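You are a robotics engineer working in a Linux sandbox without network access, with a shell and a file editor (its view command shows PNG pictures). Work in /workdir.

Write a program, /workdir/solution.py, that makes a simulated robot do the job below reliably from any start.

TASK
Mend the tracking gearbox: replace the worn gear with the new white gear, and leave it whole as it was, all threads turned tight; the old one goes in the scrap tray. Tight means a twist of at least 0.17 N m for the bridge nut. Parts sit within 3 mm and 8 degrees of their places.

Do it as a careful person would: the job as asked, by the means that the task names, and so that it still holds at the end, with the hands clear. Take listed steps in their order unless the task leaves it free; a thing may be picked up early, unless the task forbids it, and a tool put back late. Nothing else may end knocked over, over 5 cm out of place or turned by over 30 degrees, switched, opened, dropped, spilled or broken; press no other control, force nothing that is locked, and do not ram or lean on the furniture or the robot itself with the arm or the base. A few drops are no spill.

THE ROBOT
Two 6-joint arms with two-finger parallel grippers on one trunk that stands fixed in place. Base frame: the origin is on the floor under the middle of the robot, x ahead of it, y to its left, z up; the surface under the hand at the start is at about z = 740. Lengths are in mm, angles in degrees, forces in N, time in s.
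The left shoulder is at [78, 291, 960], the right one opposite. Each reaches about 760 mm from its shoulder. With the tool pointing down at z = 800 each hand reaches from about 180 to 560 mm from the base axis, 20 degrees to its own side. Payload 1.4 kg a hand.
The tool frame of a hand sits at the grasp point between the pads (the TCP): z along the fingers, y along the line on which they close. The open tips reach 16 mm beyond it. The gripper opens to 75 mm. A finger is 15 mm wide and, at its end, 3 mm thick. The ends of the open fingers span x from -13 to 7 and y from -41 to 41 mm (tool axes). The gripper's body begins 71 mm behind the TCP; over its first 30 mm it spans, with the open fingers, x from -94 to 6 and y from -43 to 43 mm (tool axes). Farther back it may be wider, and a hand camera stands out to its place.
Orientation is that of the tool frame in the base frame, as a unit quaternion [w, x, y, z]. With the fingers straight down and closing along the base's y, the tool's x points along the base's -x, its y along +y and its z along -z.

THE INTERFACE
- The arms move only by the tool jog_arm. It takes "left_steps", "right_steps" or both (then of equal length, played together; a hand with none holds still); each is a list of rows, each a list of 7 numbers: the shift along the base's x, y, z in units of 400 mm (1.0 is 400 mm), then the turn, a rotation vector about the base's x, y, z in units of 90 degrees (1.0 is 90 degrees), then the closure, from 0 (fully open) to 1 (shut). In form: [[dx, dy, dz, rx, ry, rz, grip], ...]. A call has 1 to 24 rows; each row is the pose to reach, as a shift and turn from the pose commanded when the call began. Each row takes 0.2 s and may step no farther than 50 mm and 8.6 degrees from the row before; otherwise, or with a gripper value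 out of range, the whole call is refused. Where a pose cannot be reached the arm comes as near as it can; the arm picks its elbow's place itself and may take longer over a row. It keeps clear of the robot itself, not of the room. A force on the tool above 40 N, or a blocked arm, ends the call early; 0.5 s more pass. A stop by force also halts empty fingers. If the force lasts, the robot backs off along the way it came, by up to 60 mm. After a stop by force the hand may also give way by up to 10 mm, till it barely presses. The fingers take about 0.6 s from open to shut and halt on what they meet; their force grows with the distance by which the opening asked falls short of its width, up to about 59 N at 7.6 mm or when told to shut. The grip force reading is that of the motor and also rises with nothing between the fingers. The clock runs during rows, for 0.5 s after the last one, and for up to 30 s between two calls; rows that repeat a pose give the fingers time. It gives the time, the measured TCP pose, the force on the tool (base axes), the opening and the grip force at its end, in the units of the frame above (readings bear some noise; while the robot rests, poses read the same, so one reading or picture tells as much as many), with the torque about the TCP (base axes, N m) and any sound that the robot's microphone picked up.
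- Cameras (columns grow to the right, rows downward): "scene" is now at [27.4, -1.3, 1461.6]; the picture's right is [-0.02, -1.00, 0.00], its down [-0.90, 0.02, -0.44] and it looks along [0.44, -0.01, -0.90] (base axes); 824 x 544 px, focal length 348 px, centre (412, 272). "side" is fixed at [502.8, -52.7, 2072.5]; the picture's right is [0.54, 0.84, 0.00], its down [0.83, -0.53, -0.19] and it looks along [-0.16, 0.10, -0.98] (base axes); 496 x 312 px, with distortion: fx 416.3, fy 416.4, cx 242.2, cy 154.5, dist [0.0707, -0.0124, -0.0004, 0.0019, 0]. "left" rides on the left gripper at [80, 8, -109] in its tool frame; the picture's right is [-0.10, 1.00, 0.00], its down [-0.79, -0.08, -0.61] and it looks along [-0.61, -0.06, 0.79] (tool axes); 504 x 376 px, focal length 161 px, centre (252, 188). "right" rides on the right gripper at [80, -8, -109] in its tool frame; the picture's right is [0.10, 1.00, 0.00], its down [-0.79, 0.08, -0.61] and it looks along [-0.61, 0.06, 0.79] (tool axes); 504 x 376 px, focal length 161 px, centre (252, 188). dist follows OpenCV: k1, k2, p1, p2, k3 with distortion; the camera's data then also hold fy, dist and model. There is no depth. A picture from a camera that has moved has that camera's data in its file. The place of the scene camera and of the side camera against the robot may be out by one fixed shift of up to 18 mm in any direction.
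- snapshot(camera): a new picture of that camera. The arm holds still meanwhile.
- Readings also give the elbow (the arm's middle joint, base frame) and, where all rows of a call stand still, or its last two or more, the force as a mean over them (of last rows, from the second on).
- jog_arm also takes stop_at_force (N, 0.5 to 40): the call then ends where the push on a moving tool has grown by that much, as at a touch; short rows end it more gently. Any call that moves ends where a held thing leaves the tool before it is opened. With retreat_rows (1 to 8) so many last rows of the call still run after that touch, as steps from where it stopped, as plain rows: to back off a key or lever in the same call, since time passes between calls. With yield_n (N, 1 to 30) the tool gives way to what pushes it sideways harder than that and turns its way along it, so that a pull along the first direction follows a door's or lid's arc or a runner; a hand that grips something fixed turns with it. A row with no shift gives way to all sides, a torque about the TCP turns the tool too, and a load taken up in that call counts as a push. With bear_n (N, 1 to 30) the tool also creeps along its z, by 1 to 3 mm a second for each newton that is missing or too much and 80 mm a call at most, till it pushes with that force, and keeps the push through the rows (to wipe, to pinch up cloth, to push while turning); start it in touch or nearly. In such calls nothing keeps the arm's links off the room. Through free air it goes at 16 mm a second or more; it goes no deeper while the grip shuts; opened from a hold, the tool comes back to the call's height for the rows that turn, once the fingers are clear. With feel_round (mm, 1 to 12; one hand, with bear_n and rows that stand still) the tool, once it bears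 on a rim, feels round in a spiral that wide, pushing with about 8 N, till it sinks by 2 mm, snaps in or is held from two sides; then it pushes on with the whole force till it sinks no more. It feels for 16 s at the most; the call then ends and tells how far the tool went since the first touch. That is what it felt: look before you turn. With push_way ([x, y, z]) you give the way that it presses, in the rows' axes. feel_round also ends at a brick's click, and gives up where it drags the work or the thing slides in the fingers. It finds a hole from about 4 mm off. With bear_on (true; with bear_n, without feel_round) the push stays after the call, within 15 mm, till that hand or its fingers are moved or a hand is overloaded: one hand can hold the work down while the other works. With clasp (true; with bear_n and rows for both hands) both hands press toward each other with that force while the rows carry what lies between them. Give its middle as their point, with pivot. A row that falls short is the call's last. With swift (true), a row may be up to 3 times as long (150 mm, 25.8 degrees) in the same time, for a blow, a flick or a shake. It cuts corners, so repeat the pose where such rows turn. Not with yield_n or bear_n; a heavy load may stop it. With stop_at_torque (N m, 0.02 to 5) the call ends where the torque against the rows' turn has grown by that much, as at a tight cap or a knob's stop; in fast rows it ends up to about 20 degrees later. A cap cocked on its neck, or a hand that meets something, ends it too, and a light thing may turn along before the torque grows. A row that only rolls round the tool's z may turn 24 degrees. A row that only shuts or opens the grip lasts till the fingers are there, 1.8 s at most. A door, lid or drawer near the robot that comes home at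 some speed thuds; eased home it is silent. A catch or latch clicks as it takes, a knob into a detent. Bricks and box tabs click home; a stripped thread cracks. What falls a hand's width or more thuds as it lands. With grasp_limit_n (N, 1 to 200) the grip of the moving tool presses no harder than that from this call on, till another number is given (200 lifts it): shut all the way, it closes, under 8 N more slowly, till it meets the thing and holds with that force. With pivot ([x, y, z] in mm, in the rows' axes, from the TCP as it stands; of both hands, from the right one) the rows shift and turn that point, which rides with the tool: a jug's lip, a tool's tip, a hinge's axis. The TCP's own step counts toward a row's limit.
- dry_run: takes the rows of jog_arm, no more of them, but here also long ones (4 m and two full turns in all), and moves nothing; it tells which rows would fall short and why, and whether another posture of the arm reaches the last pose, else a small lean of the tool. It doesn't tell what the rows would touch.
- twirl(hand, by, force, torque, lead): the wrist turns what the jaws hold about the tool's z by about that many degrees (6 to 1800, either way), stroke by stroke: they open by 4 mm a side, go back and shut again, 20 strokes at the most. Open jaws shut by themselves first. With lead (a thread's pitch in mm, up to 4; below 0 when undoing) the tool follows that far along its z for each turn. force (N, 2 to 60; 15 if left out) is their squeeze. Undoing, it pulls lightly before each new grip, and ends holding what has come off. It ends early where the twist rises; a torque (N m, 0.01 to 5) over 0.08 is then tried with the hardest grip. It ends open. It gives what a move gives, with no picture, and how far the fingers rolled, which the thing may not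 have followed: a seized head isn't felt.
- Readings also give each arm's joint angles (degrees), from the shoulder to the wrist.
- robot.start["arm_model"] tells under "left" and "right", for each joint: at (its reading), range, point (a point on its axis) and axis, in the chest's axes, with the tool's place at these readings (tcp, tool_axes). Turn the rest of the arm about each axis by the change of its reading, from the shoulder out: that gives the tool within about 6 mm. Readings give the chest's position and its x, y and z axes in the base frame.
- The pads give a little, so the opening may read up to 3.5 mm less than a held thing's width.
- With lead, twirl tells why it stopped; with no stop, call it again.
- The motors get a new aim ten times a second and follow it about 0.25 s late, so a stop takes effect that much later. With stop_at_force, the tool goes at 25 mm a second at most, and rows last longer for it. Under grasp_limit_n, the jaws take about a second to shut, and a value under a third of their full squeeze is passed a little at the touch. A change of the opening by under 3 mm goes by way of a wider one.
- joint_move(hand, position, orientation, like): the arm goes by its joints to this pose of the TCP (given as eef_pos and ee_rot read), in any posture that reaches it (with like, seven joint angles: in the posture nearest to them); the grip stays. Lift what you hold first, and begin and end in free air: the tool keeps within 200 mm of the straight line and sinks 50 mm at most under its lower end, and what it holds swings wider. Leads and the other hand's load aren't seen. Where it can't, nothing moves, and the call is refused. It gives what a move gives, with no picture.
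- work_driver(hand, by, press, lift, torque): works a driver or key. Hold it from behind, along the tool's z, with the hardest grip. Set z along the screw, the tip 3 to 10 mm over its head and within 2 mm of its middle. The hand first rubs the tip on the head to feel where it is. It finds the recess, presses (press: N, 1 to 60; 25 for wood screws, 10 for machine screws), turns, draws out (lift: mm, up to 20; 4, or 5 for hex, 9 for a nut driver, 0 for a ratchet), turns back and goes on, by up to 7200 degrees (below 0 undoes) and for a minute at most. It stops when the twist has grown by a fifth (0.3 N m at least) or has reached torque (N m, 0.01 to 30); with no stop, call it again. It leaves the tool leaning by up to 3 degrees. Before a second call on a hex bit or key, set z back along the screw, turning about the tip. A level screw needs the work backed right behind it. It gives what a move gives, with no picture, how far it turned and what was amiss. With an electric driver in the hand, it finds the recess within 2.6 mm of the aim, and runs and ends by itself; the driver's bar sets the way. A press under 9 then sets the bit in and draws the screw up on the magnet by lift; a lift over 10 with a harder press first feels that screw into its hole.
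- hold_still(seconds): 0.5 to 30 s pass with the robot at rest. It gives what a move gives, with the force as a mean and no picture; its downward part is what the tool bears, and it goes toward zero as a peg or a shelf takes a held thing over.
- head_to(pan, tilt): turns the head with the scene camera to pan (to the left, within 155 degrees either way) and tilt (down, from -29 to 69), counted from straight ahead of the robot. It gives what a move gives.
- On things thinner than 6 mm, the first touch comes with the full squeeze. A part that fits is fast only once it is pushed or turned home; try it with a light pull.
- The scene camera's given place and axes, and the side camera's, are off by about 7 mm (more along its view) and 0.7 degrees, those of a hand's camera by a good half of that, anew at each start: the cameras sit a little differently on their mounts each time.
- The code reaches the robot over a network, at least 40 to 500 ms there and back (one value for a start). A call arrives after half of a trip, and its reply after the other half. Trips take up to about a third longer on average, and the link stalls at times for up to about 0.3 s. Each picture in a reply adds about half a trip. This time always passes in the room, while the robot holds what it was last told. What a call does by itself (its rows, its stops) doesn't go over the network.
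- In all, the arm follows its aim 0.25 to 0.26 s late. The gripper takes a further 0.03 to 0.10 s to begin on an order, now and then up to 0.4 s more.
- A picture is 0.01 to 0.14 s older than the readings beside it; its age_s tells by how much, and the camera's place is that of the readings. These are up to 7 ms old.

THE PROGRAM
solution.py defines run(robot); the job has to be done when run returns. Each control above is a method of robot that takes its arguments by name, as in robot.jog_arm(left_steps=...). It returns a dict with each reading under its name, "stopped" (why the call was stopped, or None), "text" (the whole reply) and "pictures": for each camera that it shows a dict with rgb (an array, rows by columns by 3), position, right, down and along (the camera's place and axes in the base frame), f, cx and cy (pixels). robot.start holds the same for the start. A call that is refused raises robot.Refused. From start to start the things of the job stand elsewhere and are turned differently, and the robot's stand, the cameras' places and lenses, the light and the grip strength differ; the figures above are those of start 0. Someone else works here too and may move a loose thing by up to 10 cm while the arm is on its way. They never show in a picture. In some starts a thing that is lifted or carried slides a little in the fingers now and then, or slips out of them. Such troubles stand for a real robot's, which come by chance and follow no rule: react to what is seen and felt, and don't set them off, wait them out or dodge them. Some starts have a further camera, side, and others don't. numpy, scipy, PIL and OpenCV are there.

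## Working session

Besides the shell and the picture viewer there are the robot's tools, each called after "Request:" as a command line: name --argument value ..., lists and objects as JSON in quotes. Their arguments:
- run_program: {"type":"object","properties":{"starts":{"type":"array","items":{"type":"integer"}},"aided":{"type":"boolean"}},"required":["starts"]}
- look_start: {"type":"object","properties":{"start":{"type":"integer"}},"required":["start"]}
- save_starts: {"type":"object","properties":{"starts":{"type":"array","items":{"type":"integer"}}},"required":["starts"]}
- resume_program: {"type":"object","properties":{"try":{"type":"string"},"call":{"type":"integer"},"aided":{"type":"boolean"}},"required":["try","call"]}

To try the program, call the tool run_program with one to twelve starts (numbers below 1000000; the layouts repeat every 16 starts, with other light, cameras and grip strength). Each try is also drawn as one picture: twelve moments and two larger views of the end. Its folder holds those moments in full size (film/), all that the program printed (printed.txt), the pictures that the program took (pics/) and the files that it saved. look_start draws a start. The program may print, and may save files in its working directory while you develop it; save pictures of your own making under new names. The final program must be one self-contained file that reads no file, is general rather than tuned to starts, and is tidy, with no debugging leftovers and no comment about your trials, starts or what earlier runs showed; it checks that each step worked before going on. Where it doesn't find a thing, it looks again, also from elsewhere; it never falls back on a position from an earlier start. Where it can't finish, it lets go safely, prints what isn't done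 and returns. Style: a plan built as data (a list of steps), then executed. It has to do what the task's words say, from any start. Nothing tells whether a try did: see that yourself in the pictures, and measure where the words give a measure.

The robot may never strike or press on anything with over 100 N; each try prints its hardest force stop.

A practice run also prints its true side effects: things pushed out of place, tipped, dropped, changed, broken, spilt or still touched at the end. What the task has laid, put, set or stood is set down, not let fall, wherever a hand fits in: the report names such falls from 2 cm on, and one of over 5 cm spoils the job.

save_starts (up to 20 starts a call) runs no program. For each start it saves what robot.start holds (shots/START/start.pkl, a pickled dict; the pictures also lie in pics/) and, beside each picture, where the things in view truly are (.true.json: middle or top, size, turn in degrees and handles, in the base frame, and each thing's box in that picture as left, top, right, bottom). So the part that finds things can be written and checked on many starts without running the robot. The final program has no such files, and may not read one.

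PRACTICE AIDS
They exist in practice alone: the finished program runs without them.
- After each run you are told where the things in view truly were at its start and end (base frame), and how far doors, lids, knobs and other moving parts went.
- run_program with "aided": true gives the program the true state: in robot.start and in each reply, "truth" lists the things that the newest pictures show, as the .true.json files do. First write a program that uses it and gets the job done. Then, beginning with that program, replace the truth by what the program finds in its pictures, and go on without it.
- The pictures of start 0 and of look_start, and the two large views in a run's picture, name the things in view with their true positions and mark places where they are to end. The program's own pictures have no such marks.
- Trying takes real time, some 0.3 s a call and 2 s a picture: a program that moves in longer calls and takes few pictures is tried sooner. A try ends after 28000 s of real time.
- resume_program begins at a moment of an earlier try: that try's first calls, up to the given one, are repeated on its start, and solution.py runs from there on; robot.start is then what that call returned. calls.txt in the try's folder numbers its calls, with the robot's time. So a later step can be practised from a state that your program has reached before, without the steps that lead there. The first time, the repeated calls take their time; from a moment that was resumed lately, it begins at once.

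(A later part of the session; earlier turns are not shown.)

```bash
cd /workdir; ls runs runs/002_start0 runs/002_start0/*/; cat runs/002_start0/calls.txt | cut -c1-200; head -c 2500 runs/002_start0/printed.txt; grep -E "^---|left_eef|left_ee_rot" runs/002_start0/printed.txt; python3 -c "
from PIL import Image
import glob
fs=sorted(glob.glob('/workdir/runs/002_start0/pics/*left.png'))
print(fs)
fs=fs[-5:]
W=Image.new('RGB',(1008*2,752*2))
for i,f in enumerate([fs[1],fs[2],fs[3],fs[4]]):
    W.paste(Image.open(f).resize((1008,752),Image.BICUBIC),(1008*(i%2),752*(i//2)))
W.save('/workdir/pics/z.png')
"
```

```text
runs:
002_start0

runs/002_start0:
calls.txt
film
film.png
log.pkl
pics
printed.txt
solution.py

runs/002_start0/film/:
00_0s.png
01_0s.png
02_2s.png
03_2s.png
04_8s.png
05_8s.png
06_13s.png
07_13s.png
08_14s.png
09_14s.png
10_14s.png
11_14s.png

runs/002_start0/pics/:
000_left.json
000_left.png
000_right.json
000_right.png
000_scene.json
000_scene.png
000_side.json
000_side.png
002_scene.json
002_scene.png
004_left.json
004_left.png
006_left.json
006_left.png
008_left.json
008_left.png
012_left.json
012_left.png
016_left.json
016_left.png
017_scene.json
017_scene.png
1 2.0 s jog_arm
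2 2.1 s snapshot
3 3.8 s jog_arm
4 3.9 s snapshot
5 4.9 s jog_arm
6 5.0 s snapshot
7 6.5 s jog_arm
8 6.6 s snapshot
9 8.1 s jog_arm
10 9.3 s jog_arm
11 9.4 s snapshot
12 10.4 s jog_arm
13 13.4 s jog_arm
14 13.5 s snapshot
15 13.7 s snapshot
['stopped', 'text', 'time', 'left_eef_pos', 'left_ee_rot', 'left_force', 'left_moment', 'left_finger_gap', 'left_gripper_force', 'left_joint angles', 'left_elbow', 'right_eef_pos', 'right_ee_rot', 'right_force', 'right_moment', 'right_finger_gap', 'right_gripper_force', 'right_joint angles', 'right_elbow', 'chest position', 'chest axes', 'head pan, tilt', 'truth', 'pictures', 'arm_model']
[{'name': 'white gear', 'centre': [291.0, -122.0, 758.0], 'size': [54.0, 54.0, 18.0], 'yaw': 78.0, 'tilt': 0, 'foot_top_z': [749.0, 767.0]}, {'name': 'blue gear', 'centre': [375.0, 96.0, 800.0], 'size': [54.0, 54.0, 18.0], 'yaw': -86.0, 'tilt': 0, 'foot_top_z': [791.0, 809.0]}, {'name': 'orange gear', 'centre': [375.0, 59.0, 809.0], 'size': [54.0, 54.0, 18.0], 'yaw': -86.0, 'tilt': 0, 'foot_top_z': [800.0, 818.0]}, {'name': 'bridge plate', 'centre': [375.0, 110.0, 823.0], 'size': [236.0, 24.0, 6.0], 'yaw': -90.0, 'tilt': 0, 'foot_top_z': [820.0, 826.0]}, {'name': 'bridge nut', 'centre': [375.0, 215.0, 833.0], 'size': [25.0, 25.0, 15.0], 'yaw': -90.0, 'tilt': 0, 'foot_top_z': [826.0, 841.0]}, {'name': 'bridge nut', 'centre': [375.0, 5.0, 833.0], 'size': [25.0, 25.0, 15.0], 'yaw': -90.0, 'tilt': 0, 'foot_top_z': [826.0, 841.0]}, {'name': 'worn gear', 'centre': [375.0, 134.0, 791.0], 'size': [54.0, 54.0, 18.0], 'yaw': -86.0, 'tilt': 0, 'foot_top_z': [782.0, 800.0]}, {'name': 'scrap tray', 'top': [430.0, -120.0, 753.0], 'size': [104.0, 104.0], 'yaw': -90.0}, {'name': 'gearbox chassis', 'centre': [375.0, 110.0, 794.0], 'size': [240.0, 90.0, 90.0], 'yaw':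 -90.0, 'tilt': 0, 'foot_top_z': [749.0, 839.0]}, {'name': 'gearbox board', 'centre': [405.0, 110.0, 749.0], 'size': [660.0, 320.0, 19.0], 'yaw': -90.0, 'tilt': 0, 'foot_top_z': [740.0, 759.0]}, {'name': 'scrap tray', 'centre': [430.0, -120.0, 761.0], 'size': [110.0, 110.0, 25.0], 'yaw': -90.0, 'tilt': 0, 'foot_top_z': [749.0, 774.0]}, {'name': 'gearbox leaflet', 'centre': [685.0, 117.0, 873.0], 'size': [420.0, 193.0, 265.0], 'yaw': -89.0, 'tilt': 0, 'foot_top_z': [740.0, 1005.0]}]
--- right [   0. -200.    0.] [0. 0. 0.] 0 pics [] 1.6150078773498535
time: 2.0
left_eef_pos: [292.5, 161.1, 986.0]
left_ee_rot: [0.002, 0.002, 1.0, 0.002]
left_force: [-0.3, 0.6, -0.7]
left_moment: [0.0, -0.03, -0.02]
left_finger_gap: 75.0
left_gripper_force: 0.0
left_joint angles: [26.8, 8.1, 0.0, 94.5, 77.4, 90.3, 26.7]
left_elbow: [111.2, 274.0, 1221.1]
right_eef_pos: [266.3, -264.3, 986.5]
right_ee_rot: [0.002, -0.001, 1.0, -0.005]
right_force: ['stopped', 'text', 'time', 'left_eef_pos', 'left_ee_rot', 'left_force', 'left_moment', 'left_finger_gap', 'left_gripper_force', 'left_joint angles', 'left_elbow', 'right_eef_pos', 'right_ee_rot', 'right_force', 'right_moment', 'right_finger_gap', 'right_gripper_force', 'right_joint angles', 'right_elbow', 'chest position', 'chest axes', 'head pan, tilt', 'truth', 'pictures', 'arm_model']
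--- right [   0. -200.    0.] [0. 0. 0.] 0 pics [] 1.6150078773498535
left_eef_pos: [292.5, 161.1, 986.0]
left_ee_rot: [0.002, 0.002, 1.0, 0.002]
--- left [ 82.5 -51.1 -86. ] [0. 0. 0.] 0 pics [] 1.2009358406066895
left_eef_pos: [373.4, 112.5, 903.5]
left_ee_rot: [0.001, 0.002, 1.0, 0.003]
--- left [ 40.   0. -20.] [0. 0. 0.] 0 pics [] 0.842540979385376
left_eef_pos: [413.8, 109.8, 883.2]
left_ee_rot: [0.004, 0.001, 1.0, 0.001]
--- left [0. 0. 0.] [0. 0. 0.] 1 pics [] 1.059016227722168
left_eef_pos: [414.4, 110.1, 883.2]
left_ee_rot: [0.004, 0.0, 1.0, 0.0]
--- left [0. 0. 0.] [0. 0. 0.] 0 pics [] 1.0711884498596191
left_eef_pos: [414.5, 110.1, 883.2]
left_ee_rot: [0.005, 0.0, 1.0, 0.0]
--- left [ 20.   0. -60.] [0. 0. 0.] 0 pics [] 3.8004090785980225
left_eef_pos: [433.4, 109.1, 823.5]
left_ee_rot: [0.002, -0.001, 1.0, 0.002]
--- left [ 0.  0. 60.] [0. 0. 0.] 0 pics [] 0.9599342346191406
left_eef_pos: [432.8, 110.6, 872.6]
left_ee_rot: [-0.007, -0.001, 1.0, 0.006]
--- left [-60.   0.   0.] [  0.   0. -90.] 0 pics [] 2.1430230140686035
left_eef_pos: [376.6, 110.9, 877.3]
left_ee_rot: [-0.001, 0.706, 0.708, 0.0]
['/workdir/runs/002_start0/pics/000_left.png', '/workdir/runs/002_start0/pics/004_left.png', '/workdir/runs/002_start0/pics/006_left.png', '/workdir/runs/002_start0/pics/008_left.png', '/workdir/runs/002_start0/pics/012_left.png', '/workdir/runs/002_start0/pics/016_left.png']
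```

View /workdir/pics/z.png

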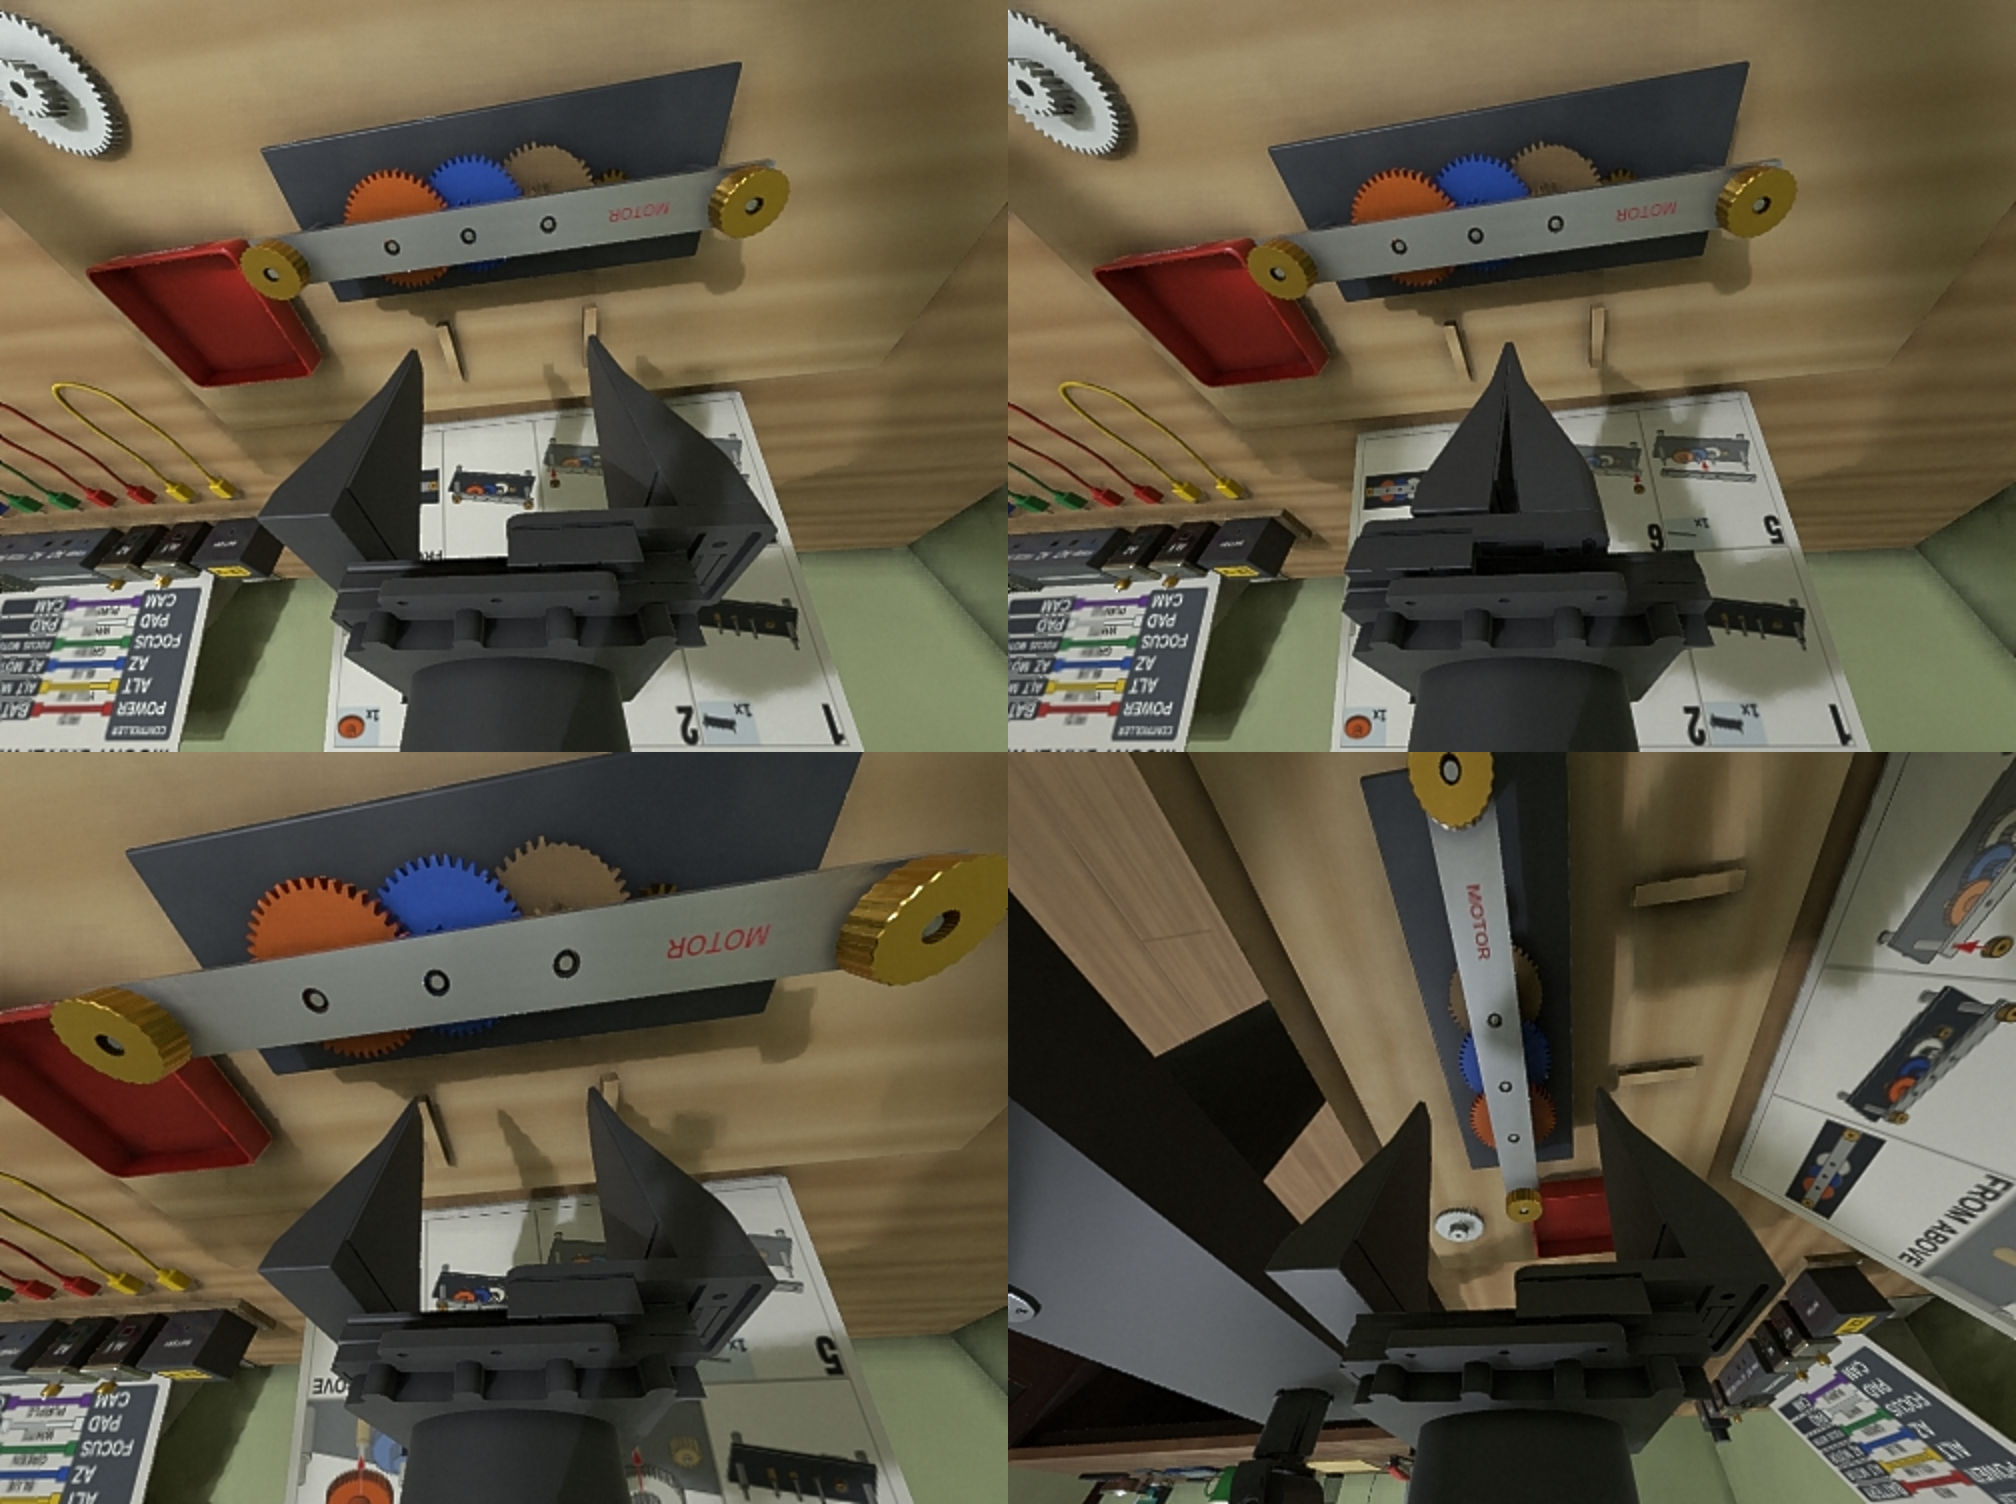

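```bash
cd /workdir; cat > dev/kin0.py <<'EOF'
import numpy as np, pickle
from scipy.spatial.transform import Rotation as Rot
np.set_printoptions(precision=2,suppress=True,linewidth=160)
IDX=[0,1,3,4,5,6]
class Arm:
    def __init__(s,st,hand):
        m=st['arm_model'][hand]
        s.at=np.radians(np.array(m['at'])[IDX]); s.rng=np.radians(np.array(m['range'])[IDX])
        c=np.array(st['chest position'])
        s.pt=np.array(m['point'])[IDX]+c; s.ax=np.array(m['axis'])[IDX]; s.ax/=np.linalg.norm(s.ax,axis=1)[:,None]
        s.tcp=np.array(m['tcp'])+c; s.R=Rot.from_matrix(np.array(m['tool_axes']).T).as_matrix()
    def fk(s,q):
        R=np.eye(3); t=np.zeros(3); P=[];A=[]
        for p,a,d in zip(s.pt,s.ax,q-s.at):
            P.append(R@p+t); A.append(R@a)
            Rj=Rot.from_rotvec(a*d).as_matrix()
            t=t+R@(p-Rj@p); R=R@Rj
        p=R@s.tcp+t; P=np.array(P);A=np.array(A)
        return p,R@s.R,np.vstack([np.cross(A,p-P).T,A.T]),P
    def ik(s,p,R,q=None):
        q=s.at.copy() if q is None else q.copy()
        for i in range(100):
            pp,RR,J,_=s.fk(q)
            e=np.r_[p-pp,200*Rot.from_matrix(R@RR.T).as_rotvec()]
            if np.linalg.norm(e)<1e-3:break
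            J=J*np.array([1,1,1,200,200,200])[:,None]
            d=np.linalg.solve(J.T@J+25*np.eye(6),J.T@e)
            q=np.clip(q+d*min(1,.3/max(1e-9,abs(d).max())),s.rng[:,0],s.rng[:,1])
        return q,np.linalg.norm(e)
def down(yaw): return Rot.from_euler('z',yaw,degrees=True).as_matrix()@np.diag([-1.,1,-1])
if __name__=='__main__':
    for s in range(3):
      st=pickle.load(open(f'shots/{s}/start.pkl','rb'))
      for h in ('left','right'):
        a=Arm(st,h)
        p,R,J,P=a.fk(np.radians([0,0,90,90,90,0])); print(h,p,R.round(4).tolist(),P.tolist() if 0 else '');print(P.T, J[3:].round(4))
    st=pickle.load(open(f'shots/0/start.pkl','rb'))
    for c in [(525,110),(525,60),(475,110),(475,10),(425,160),(425,-40),(375,160),(375,-40)]:
        for nm,dy,z in [('nutL',105,835),('worn',24,800),('mid',0,835),('orange',-51,830),('nutR',-105,835)]:
            out=''
            for h in ('left','right'):
                a=Arm(st,h); ok=[]
                for yaw in range(-200,201,10):
                    sg=1 if h=='left' else -1
                    p=np.array([c[0],c[1]+dy,z]); az=np.arctan2(p[1]-300*sg,p[0]-60)
                    q0=np.array([-sg*az,.8,1.2,1.1,1.57,0]); q0[5]=sg*(np.radians(yaw)-az)
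                    if abs(q0[5])>2.2: continue
                    q,e=a.ik(p,down(yaw),q0)
                    if e<.1: ok.append(yaw)
                out+=f' {h}: '+(f'{ok[0]}..{ok[-1]} n={len(ok)}' if ok else 'none').ljust(20)
            print(c,nm.ljust(7),out)
EOF
python3 dev/kin0.py
```

```text
left [ 280.97  299.97 1043.78] [[-1.0, -0.0, -0.0001], [-0.0, 1.0, -0.0001], [0.0001, -0.0001, -1.0]] 
[[  60.     79.95   80.    325.    364.53  325.  ]
 [ 300.    300.    299.93  299.98  300.06  299.99]
 [ 919.2   960.1  1224.12 1284.14 1210.09 1174.84]] [[ 0. -0. -0. -0.  1.  0.]
 [ 0.  1.  1.  1.  0.  0.]
 [-1.  0.  0. -0. -0.  1.]]
right [ 280.96 -299.96 1043.83] [[-1.0, 0.0001, -0.0], [0.0001, 1.0, 0.0], [0.0, 0.0, -1.0]] 
[[  60.     80.02   80.06  324.97  364.45  324.98]
 [-300.   -299.93 -299.97 -300.02 -300.02 -300.05]
 [ 919.2   960.1  1224.12 1284.12 1210.07 1174.82]] [[ 0.  0.  0.  0. -1. -0.]
 [ 0.  1.  1.  1.  0.  0.]
 [ 1.  0.  0.  0.  0. -1.]]
left [ 281.08  300.15 1043.5 ] [[-1.0, -0.0, 0.0002], [-0.0, 1.0, 0.0], [-0.0002, 0.0, -1.0]] 
[[  60.1    80.11   80.09  325.08  364.59  325.13]
 [ 300.1   300.06  300.06  300.07  300.19  300.15]
 [ 918.9   959.8  1223.78 1283.85 1209.81 1174.55]] [[ 0. -0. -0. -0.  1. -0.]
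 [ 0.  1.  1.  1.  0. -0.]
 [-1.  0.  0.  0.  0.  1.]]
right [ 281.08 -299.87 1043.52] [[-1.0, 0.0002, 0.0], [0.0002, 1.0, 0.0001], [-0.0, 0.0001, -1.0]] 
[[  60.1    80.11   80.1   325.09  364.54  325.11]
 [-299.9  -299.87 -299.9  -299.93 -299.95 -299.88]
 [ 918.9   959.8  1223.84 1283.78 1209.84 1174.48]] [[ 0.  0.  0.  0. -1.  0.]
 [ 0.  1.  1.  1.  0.  0.]
 [ 1.  0.  0.  0. -0. -1.]]
left [ 280.85  300.06 1043.7 ] [[-1.0, 0.0, -0.0], [0.0, 1.0, 0.0], [0.0, 0.0, -1.0]] 
[[  59.9    79.9    79.86  324.9   364.39  324.88]
 [ 300.1   300.04  300.06  300.04  300.06  300.14]
 [ 919.1   960.   1224.01 1283.96 1210.06 1174.66]] [[ 0.  0.  0.  0.  1.  0.]
 [ 0.  1.  1.  1. -0. -0.]
 [-1.  0.  0. -0. -0.  1.]]
right [ 280.93 -299.9  1043.71] [[-1.0, 0.0, -0.0001], [0.0, 1.0, -0.0001], [0.0001, -0.0001, -1.0]] 
[[  59.9    79.94   79.96  324.92  364.43  324.92]
 [-299.9  -299.88 -299.86 -299.92 -299.88 -299.88]
 [ 919.1   960.   1224.03 1283.99 1210.01 1174.69]] [[ 0. -0. -0. -0. -1. -0.]
 [ 0.  1.  1.  1. -0. -0.]
 [ 1.  0.  0.  0.  0. -1.]]
(525, 110) nutL     left: -130..110 n=25       right: none                
(525, 110) worn     left: -140..100 n=18       right: none                
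(525, 110) mid      left: -140..100 n=12       right: none                
(525, 110) orange   left: -140..90 n=6         right: none                
(525, 110) nutR     left: none                 right: none                
(525, 60) nutL     left: -130..100 n=18       right: none                
(525, 60) worn     left: -140..90 n=10        right: none                
(525, 60) mid      left: -140..90 n=6         right: none                
(525, 60) orange   left: none                 right: none                
(525, 60) nutR     left: none                 right: -90..150 n=4        
(475, 110) nutL     left: -130..110 n=25       right: none                
(475, 110) worn     left: -140..100 n=25       right: none                
(475, 110) mid      left: -140..90 n=24        right: none                
(475, 110) orange   left: -150..90 n=25        right: none                
(475, 110) nutR     left: -150..80 n=10        right: -80..150 n=8        
(475, 10) nutL     left: -140..90 n=24        right: none                
(475, 10) worn     left: -150..80 n=17        right: -80..160 n=6        
(475, 10) mid      left: -150..80 n=10        right: -80..150 n=7        
(475, 10) orange   left: -160..80 n=4         right: -90..150 n=17       
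(475, 10) nutR     left: none                 right: -90..140 n=24       
(425, 160) nutL     left: -120..110 n=24       right: none                
(425, 160) worn     left: -140..100 n=25       right: none                
(425, 160) mid      left: -140..100 n=25       right: none                
(425, 160) orange   left: -150..90 n=25        right: none                
(425, 160) nutR     left: -150..80 n=24        right: -70..160 n=10       
(425, -40) nutL     left: -150..90 n=25        right: -70..160 n=8        
(425, -40) worn     left: -160..80 n=25        right: -80..160 n=25       
(425, -40) mid      left: -160..70 n=12        right: -80..150 n=24       
(425, -40) orange   left: -160..70 n=3         right: -90..150 n=25       
(425, -40) nutR     left: none                 right: -100..140 n=25      
(375, 160) nutL     left: -130..110 n=25       right: none                
(375, 160) worn     left: -140..100 n=25       right: none                
(375, 160) mid      left: -140..100 n=25       right: none                
(375, 160) orange   left: -150..90 n=25        right: -60..170 n=8        
(375, 160) nutR     left: -160..80 n=25        right: -70..170 n=25       
(375, -40) nutL     left: -160..80 n=25        right: -70..170 n=20       
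(375, -40) worn     left: -160..70 n=24        right: -80..160 n=25       
(375, -40) mid      left: -170..70 n=25        right: -80..160 n=25       
(375, -40) orange   left: -170..70 n=12        right: -90..150 n=25       
(375, -40) nutR     left: none                 right: -90..150 n=25       
```

```bash
cd /workdir; cat > dev/base0.py <<'EOF'
import numpy as np, pickle, time
from scipy.spatial.transform import Rotation as Rot
np.set_printoptions(precision=2,suppress=True,linewidth=160)
IDX=[0,1,3,4,5,6]
class Arm:
    def __init__(s,st,hand):
        m=st['arm_model'][hand]
        s.at=np.radians(np.array(m['at'])[IDX]); s.rng=np.radians(np.array(m['range'])[IDX])
        c=np.array(st['chest position'])
        s.pt=np.array(m['point'])[IDX]+c; s.ax=np.array(m['axis'])[IDX]; s.ax/=np.linalg.norm(s.ax,axis=1)[:,None]
        s.tcp=np.array(m['tcp'])+c; s.R=Rot.from_matrix(np.array(m['tool_axes']).T).as_matrix()
    def fk(s,q):
        R=np.eye(3); t=np.zeros(3); P=[];A=[]
        for p,a,d in zip(s.pt,s.ax,q-s.at):
            P.append(R@p+t); A.append(R@a)
            Rj=Rot.from_rotvec(a*d).as_matrix()
            t=t+R@(p-Rj@p); R=R@Rj
        p=R@s.tcp+t; P=np.array(P);A=np.array(A)
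        return p,R@s.R,np.vstack([np.cross(A,p-P).T,A.T]),P
    def ik(s,p,R,q=None):
        q=s.at.copy() if q is None else q.copy()
        for i in range(100):
            pp,RR,J,_=s.fk(q)
            e=np.r_[p-pp,200*Rot.from_matrix(R@RR.T).as_rotvec()]
            if np.linalg.norm(e)<1e-3:break
            J=J*np.array([1,1,1,200,200,200])[:,None]
            d=np.linalg.solve(J.T@J+25*np.eye(6),J.T@e)
            q=np.clip(q+d*min(1,.3/max(1e-9,abs(d).max())),s.rng[:,0],s.rng[:,1])
        return q,np.linalg.norm(e)
def down(yaw,pitch=0): return Rot.from_euler('z',yaw,degrees=True).as_matrix()@Rot.from_euler('y',-pitch,degrees=True).as_matrix()@np.diag([-1.,1,-1])
def qmat(q): return Rot.from_quat([q[1],q[2],q[3],q[0]]).as_matrix()
def read(r,h): return np.array(r[h+'_eef_pos']),qmat(r[h+'_ee_rot']),np.radians(np.array(r[h+'_joint angles'])[IDX])
class Bot:
    def __init__(s,robot):
        s.robot=robot; s.r=robot.start; s.log=[('start',None,None,robot.start)]
        s.arm={h:Arm(robot.start,h) for h in ('left','right')}
        s.cmd={h:read(s.r,h)[:2] for h in s.arm}; s.grip={h:0 for h in s.arm}
    def rows(s,h,poses,grip=None,**kw):
        if grip is not None: s.grip[h]=grip
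        for k in range(0,len(poses),24):
            p0,R0=s.cmd[h]
            rows=[list((p-p0)/400)+list(Rot.from_matrix(R@R0.T).as_rotvec(degrees=True)/90)+[s.grip[h]] for p,R in poses[k:k+24]]
            s.r=s.robot.jog_arm(**{h+'_steps':rows},**kw)
            s.cmd[h]=poses[k:k+24][-1]
            s.log.append(('jog',h,s.cmd[h],s.r))
            if s.r['stopped']: print('STOPPED',s.r['stopped']); break
        return s.r
    def go(s,h,p,R=None,step=35,hold=0,**kw):
        p0,R0=s.cmd[h]; p=np.array(p,float); R=R0 if R is None else R
        rv=Rot.from_matrix(R@R0.T).as_rotvec()
        n=int(max(1,np.ceil(np.linalg.norm(p-p0)/step),np.ceil(np.degrees(np.linalg.norm(rv))/8.3)))
        return s.rows(h,[(p0+(p-p0)*t,Rot.from_rotvec(rv*t).as_matrix()@R0) for t in np.arange(1,n+1)/n]+[(p,R)]*hold,**kw)
    def snap(s,c):
        r=s.robot.snapshot(camera=c); s.log.append(('snap',c,s.r,r)); return r['pictures'][c]
    def save(s): pickle.dump(s.log,open('log.pkl','wb'))
EOF
cat dev/base0.py > solution.py; cat >> solution.py <<'EOF'
def run(robot):
    b=Bot(robot); rng=np.random.default_rng(0)
    print(robot.dry_run(left_steps=[[0,0,0,0,0,0,0]]))
    print(robot.dry_run(left_steps=[[1.5,0,0,0,0,0,0]]))
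    b.go('right',(270,-280,990))
    b.go('left',(375,140,900))
    a=b.arm['left']
    q0,_=a.ik(*b.cmd['left'])
    for amp in [0.3,.6,.9,1.2,1.5,2,1.7,1.4,1.1,.8,.5,.2,0,-.5,-1,-1.5,-2,-2,-2,-1,0,2,2,-2]:
        q=q0+np.radians(amp)*np.array([1,1,1,1,1,1])
        p,R,_,_=a.fk(q); r=b.go('left',p,R)
        pp,RR,qq=read(r,'left'); q2,_=a.ik(pp,RR,qq)
        print(amp,np.degrees(qq-q),np.degrees(q2-q),r['left_force'])
    for p,yaw,pitch in [((375,140,900),0,0),((410,140,870),0,0),((375,215,870),0,15),((375,215,870),60,15),((375,215,870),-60,15),((375,110,870),-90,0),((375,110,870),-90,15),((375,50,870),-30,15),((340,110,860),0,35),((340,110,830),-20,50),((375,110,870),70,10),((450,110,900),0,-10),((450,200,950),-20,0),((300,230,900),-40,20)]:
        b.go('left',p,down(yaw,pitch),hold=2); b.snap('left')
    b.go('left',(270,330,990),down(0)); b.snap('scene')
    for p,yaw,pitch in [((375,0,900),0,0),((375,5,870),40,15),((375,5,870),100,15),((375,60,870),90,15),((375,60,870),20,20),((330,-122,900),0,0),((330,-122,800),0,0),((291,-122,790),0,10),((280,-122,780),0,40),((300,-20,850),40,45)]:
        b.go('right',p,down(yaw,pitch),hold=2); b.snap('right')
    b.save()
EOF
```

```text
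(no output)
```

Request:
run_program --starts '[0]'

```text
start 0: the program ran to its end; ended at 79 s after 78 calls; force stops 0; side effects: none; picture: runs/003_start0/film.png
truly, at the start (base frame, mm): white gear middle [291.0, -122.0, 758.0], turned 78.0 degrees; blue gear middle [375.0, 96.0, 800.0], turned -86.0 degrees; orange gear middle [375.0, 59.0, 809.0], turned -86.0 degrees; bridge plate middle [375.0, 110.0, 823.0], turned -90.0 degrees; bridge nut middle [375.0, 215.0, 833.0], turned -90.0 degrees; bridge nut middle [375.0, 5.0, 833.0], turned -90.0 degrees; worn gear middle [375.0, 134.0, 791.0], turned -86.0 degrees; scrap tray top [430.0, -120.0, 753.0], turned -90.0 degrees; gearbox chassis middle [375.0, 110.0, 794.0], turned -90.0 degrees; gearbox board middle [405.0, 110.0, 749.0], turned -90.0 degrees; scrap tray middle [430.0, -120.0, 761.0], turned -90.0 degrees; gearbox leaflet middle [685.0, 117.0, 873.0], turned -89.0 degrees
truly, at the end (base frame, mm): white gear middle [291.0, -122.0, 758.0], turned 78.0 degrees; blue gear middle [375.0, 96.0, 800.0], turned -86.0 degrees; orange gear middle [375.0, 59.0, 809.0], turned -86.0 degrees; bridge plate middle [375.0, 110.0, 823.0], turned -90.0 degrees; bridge nut middle [375.0, 215.0, 833.0], turned -90.0 degrees; bridge nut middle [375.0, 5.0, 833.0], turned -90.0 degrees; worn gear middle [375.0, 134.0, 791.0], turned -86.0 degrees; scrap tray top [430.0, -120.0, 753.0], turned -90.0 degrees; scrap tray middle [430.0, -120.0, 761.0], turned -90.0 degrees; gearbox chassis middle [375.0, 110.0, 794.0], turned -90.0 degrees; gearbox board middle [405.0, 110.0, 749.0], turned -90.0 degrees; gearbox leaflet middle [685.0, 117.0, 873.0], turned -89.0 degrees;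 yellow lead middle [563.0, -348.0, 743.0]
 by 476.0 mm and 0.0 degrees; no clear posture reaches the last pose from here)', 'left hand would fall short': 'row 1 (row 1: joint 4 at its end (1 is at the shoulder); short by 476.0 mm and 0.0 degrees; no clear posture reaches the last pose from here)', 'pictures': {}}
0.3 [ 0.04 -0.64  0.04  0.21 -0.21 -0.04] [-0.   -0.63  0.08  0.22 -0.18  0.  ] [-1.0, 0.2, 0.3]
0.6 [-0.16 -0.34 -0.26  0.21 -0.21 -0.34] [-0.11 -0.15 -0.36  0.29 -0.18 -0.33] [-2.6, 2.3, 0.2]
0.9 [-0.16 -0.34 -0.36  0.11 -0.31 -0.44] [-0.12 -0.42 -0.29  0.04 -0.32 -0.45] [-0.9, 1.9, -0.2]
1.2 [-0.26 -0.54 -0.36 -0.09 -0.31 -0.04] [-0.27 -0.55 -0.27 -0.13 -0.41 -0.13] [1.1, -0.3, 0.3]
1.5 [-0.16 -0.34 -0.46  0.11 -0.21 -0.04] [-0.12 -0.38 -0.34  0.01 -0.25 -0.07] [-0.1, 0.7, 1.1]
2 [-0.26 -0.54 -0.36 -0.29 -0.31 -0.14] [-0.28 -0.52 -0.33 -0.29 -0.4  -0.2 ] [3.3, -1.5, 0.2]
1.7 [-0.06 -0.14 -0.06 -0.09 -0.11  0.06] [-0.16 -0.11 -0.18 -0.   -0.19  0.03] [2.7, -1.2, -0.8]
1.4 [0.04 0.16 0.14 0.11 0.09 0.36] [ 0.08  0.09  0.26 -0.    0.11  0.38] [-0.3, 0.1, -1.5]
1.1 [0.14 0.46 0.44 0.11 0.19 0.16] [0.19 0.38 0.48 0.13 0.17 0.13] [0.1, -0.2, -0.9]
0.8 [0.24 0.66 0.44 0.31 0.29 0.26] [0.27 0.6  0.58 0.15 0.37 0.31] [-4.7, 1.1, -2.3]
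0.5 [0.24 0.86 0.34 0.41 0.19 0.36] [0.26 0.76 0.44 0.3  0.25 0.4 ] [-0.3, 0.8, -0.9]
0.2 [0.14 0.56 0.54 0.21 0.19 0.36] [0.18 0.54 0.61 0.09 0.22 0.31] [-0.2, -0.2, -1.8]
0 [0.24 0.66 0.44 0.31 0.39 0.36] [0.2  0.61 0.48 0.23 0.41 0.44] [-1.2, 0.6, -2.3]
-0.5 [ 0.04  0.76  0.34  0.41  0.09 -0.04] [ 0.06  0.69  0.57  0.21  0.14 -0.05] [1.3, -1.4, -1.6]
-1 [0.14 0.66 0.24 0.31 0.19 0.06] [0.14 0.83 0.13 0.44 0.19 0.03] [4.4, -3.8, -1.2]
-1.5 [0.24 0.76 0.04 0.51 0.29 0.26] [0.25 0.76 0.02 0.5  0.37 0.28] [4.2, -1.5, -0.4]
-2 [ 0.14  0.96 -0.06  0.51  0.19  0.36] [ 0.17  0.95 -0.03  0.51  0.27  0.34] [1.7, -1.9, -0.8]
-2 [ 0.14  0.96 -0.06  0.51  0.29  0.36] [ 0.17  0.95 -0.03  0.51  0.27  0.34] [0.6, 0.0, -0.2]
-2 [ 0.14  0.96 -0.06  0.51  0.29  0.36] [ 0.17  0.95 -0.03  0.51  0.27  0.34] [-0.3, -0.6, -2.1]
-1 [-0.36 -0.04 -0.36 -0.19 -0.21 -0.24] [-0.37 -0.08 -0.34 -0.21 -0.22 -0.23] [2.9, -0.5, 1.1]
0 [-0.26 -0.54 -0.66  0.11 -0.41 -0.34] [-0.33 -0.5  -0.6   0.05 -0.41 -0.33] [3.3, -1.3, 1.0]
2 [-0.26 -0.44 -0.56  0.11 -0.31 -0.34] [-0.27 -0.39 -0.52  0.08 -0.29 -0.3 ] [1.4, 0.4, 1.8]
2 [-0.26 -0.44 -0.46  0.11 -0.31 -0.34] [-0.25 -0.47 -0.4   0.04 -0.28 -0.39] [0.7, 0.4, 2.5]
-2 [0.04 0.86 0.04 0.51 0.09 0.16] [0.02 0.85 0.08 0.53 0.   0.09] [-0.4, -0.5, -2.0]
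```

```bash
cd /workdir; cat > dev/mont.py <<'EOF'
import sys,pickle,numpy as np
from PIL import Image,ImageDraw
def pics(run):
    L=pickle.load(open(f'/workdir/runs/{run}/log.pkl','rb'))
    return [(c,r0,r['pictures'][c]) for k,c,r0,r in L if k=='snap']
def mont(ims,cols,out='/workdir/pics/z.png',scale=1,labels=None):
    ims=[Image.fromarray(i) if isinstance(i,np.ndarray) else i for i in ims]
    w=int(max(i.width for i in ims)*scale);h=int(max(i.height for i in ims)*scale)
    W=Image.new('RGB',(w*cols,h*((len(ims)+cols-1)//cols)))
    for k,i in enumerate(ims):
        i=i.resize((int(i.width*scale),int(i.height*scale)),Image.BICUBIC)
        ImageDraw.Draw(i).text((3,3),str(labels[k] if labels else k),fill=(255,255,0))
        W.paste(i,(w*(k%cols),h*(k//cols)))
    W.save(out)
EOF
cd dev; python3 -c "
from mont import *
P=pics('003_start0')
I=[i for i,p in enumerate(P) if p[0]!='scene']
mont([P[i][2]['rgb'][:270] for i in I],4,labels=I)
"; head -c 600 ../runs/003_start0/printed.txt
```

```text
{'stopped': None, 'text': 'every row is in reach', 'every row is in reach': '', 'pictures': {}}
{'stopped': None, 'text': 'left hand would fall short: row 1 (row 1: joint 4 at its end (1 is at the shoulder); short by 476.0 mm and 0.0 degrees; no clear posture reaches the last pose from here)', 'left hand would fall short': 'row 1 (row 1: joint 4 at its end (1 is at the shoulder); short by 476.0 mm and 0.0 degrees; no clear posture reaches the last pose from here)', 'pictures': {}}
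0.3 [ 0.04 -0.64  0.04  0.21 -0.21 -0.04] [-0.   -0.63  0.08  0.22 -0.18  0.  ] [-1.0, 0.2, 0.3]
0.6 [-0.16 -0.34 
```

View /workdir/pics/z.png

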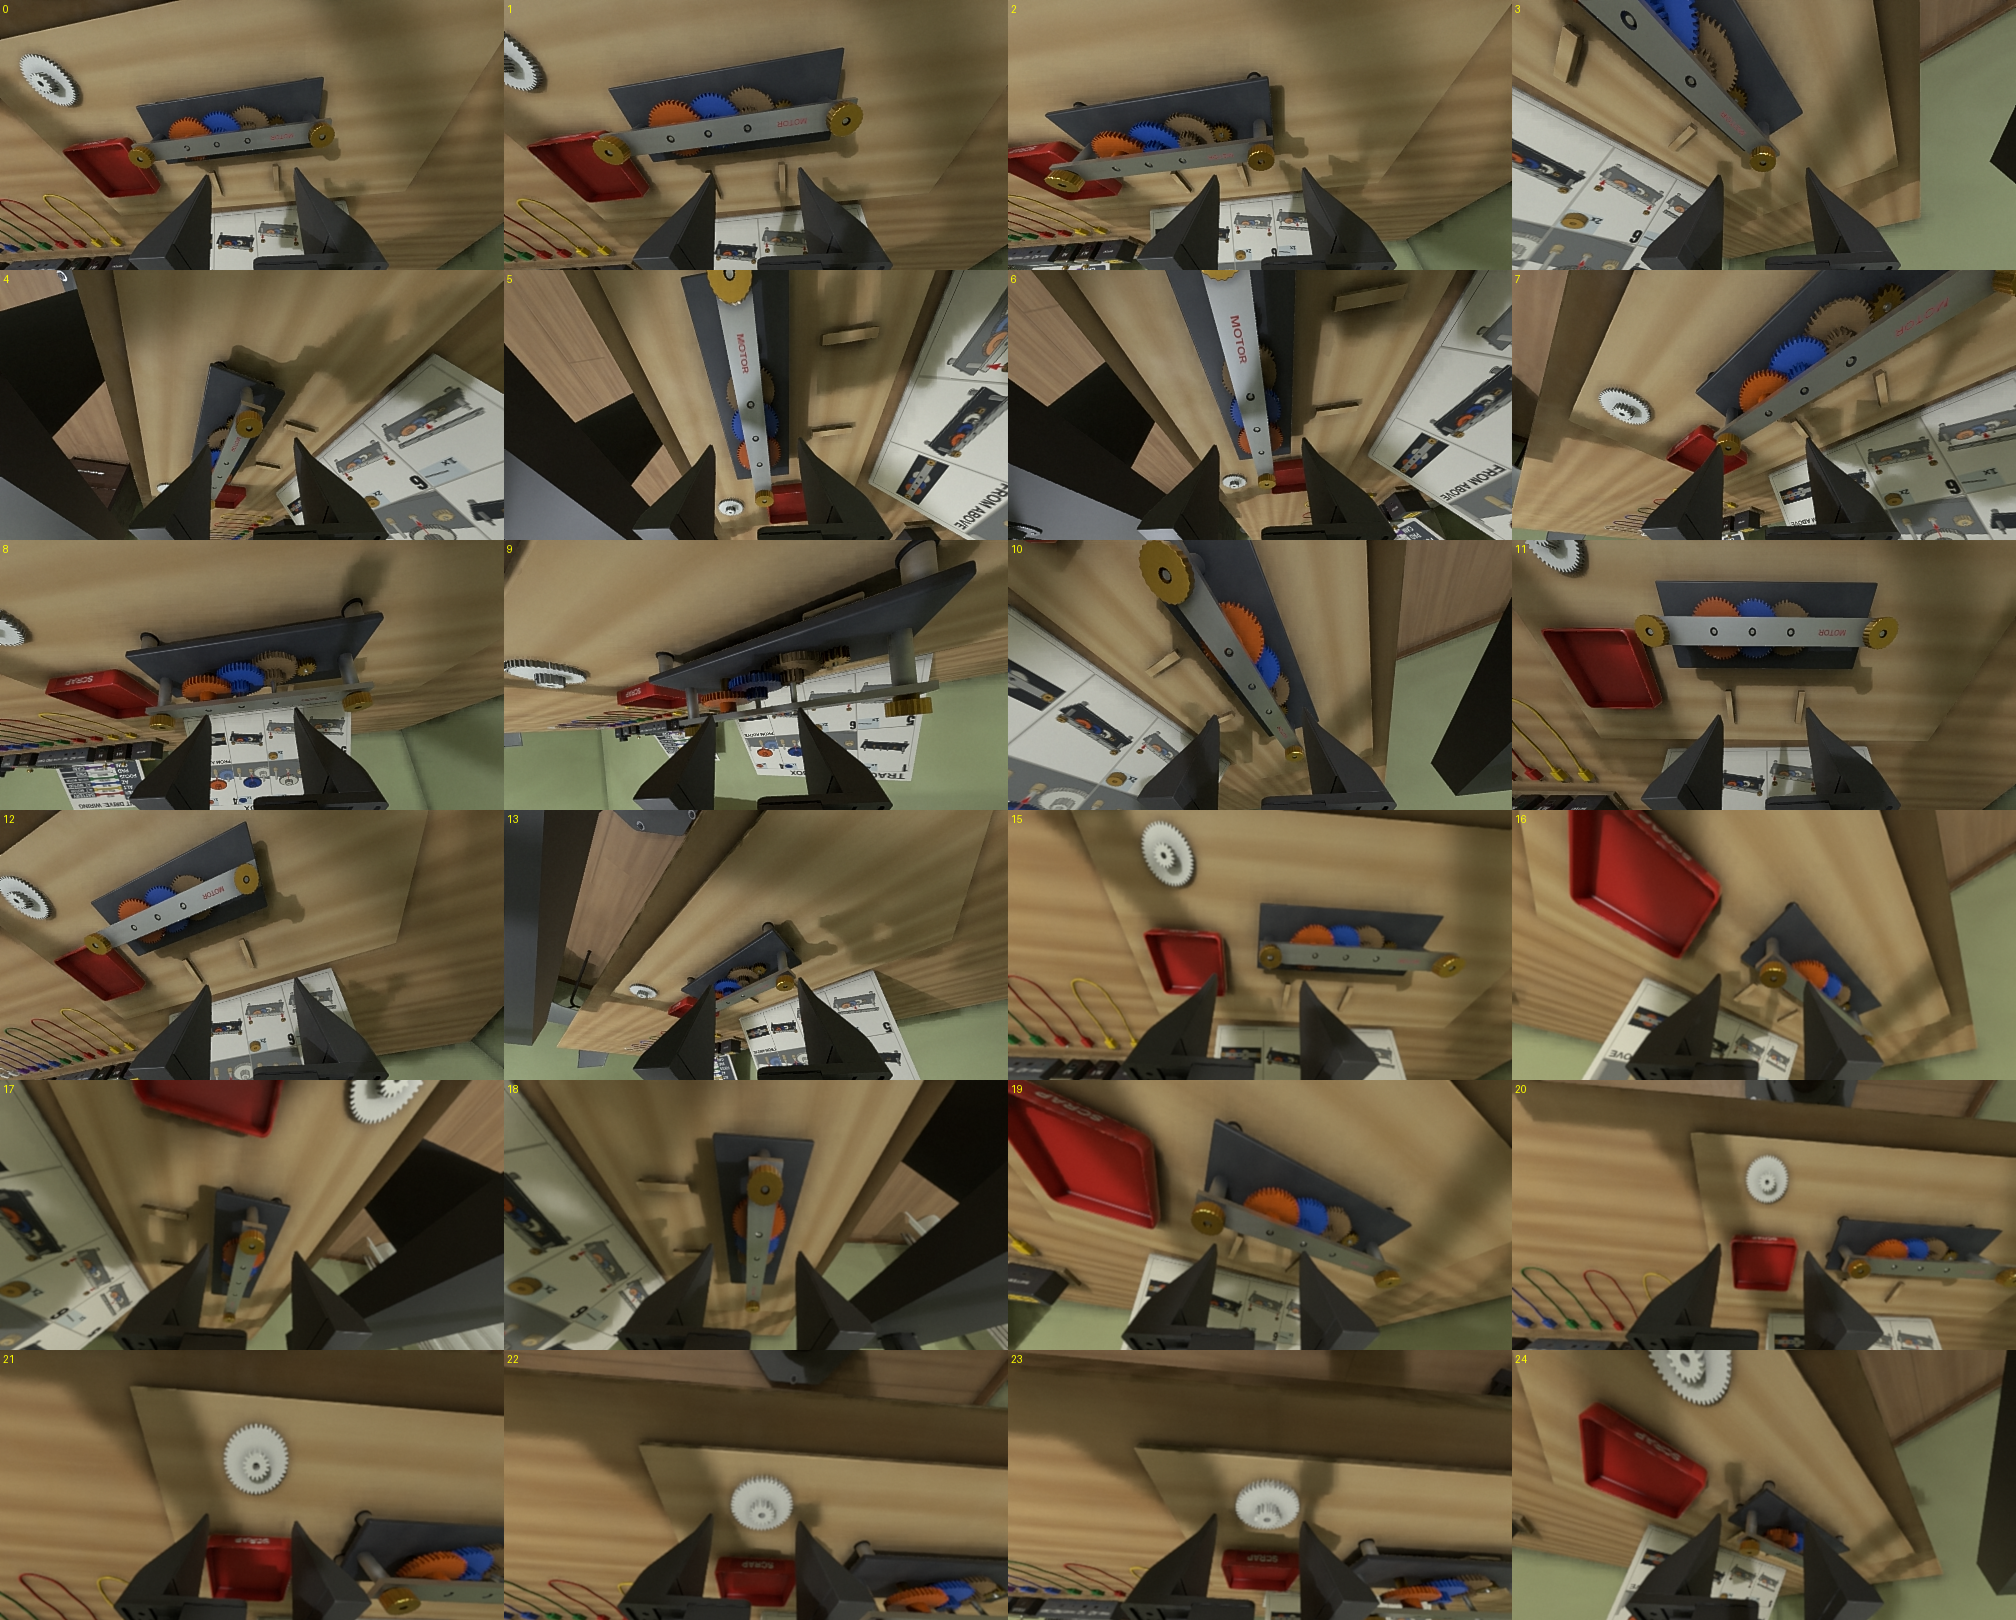

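```bash
cd /workdir/dev; python3 -c "
from mont import *
P=pics('003_start0')
def cr(i,x0,y0,x1,y1,s,rot=180): return Image.fromarray(P[i][2]['rgb'][y0:y1,x0:x1]).resize((int((x1-x0)*s),int((y1-y0)*s)),Image.LANCZOS).rotate(rot)
W=Image.new('RGB',(1800,1420))
W.paste(cr(9,120,0,480,200,5),(0,0))
W.paste(cr(21,215,70,290,150,5.2,0),(0,1000))
W.paste(cr(0,10,45,85,115,5.5,0),(400,1000))
W.paste(cr(7,190,10,390,110,4.2),(830,1000))
W.save('../pics/z.png')
"
```

```text
(no output)
```

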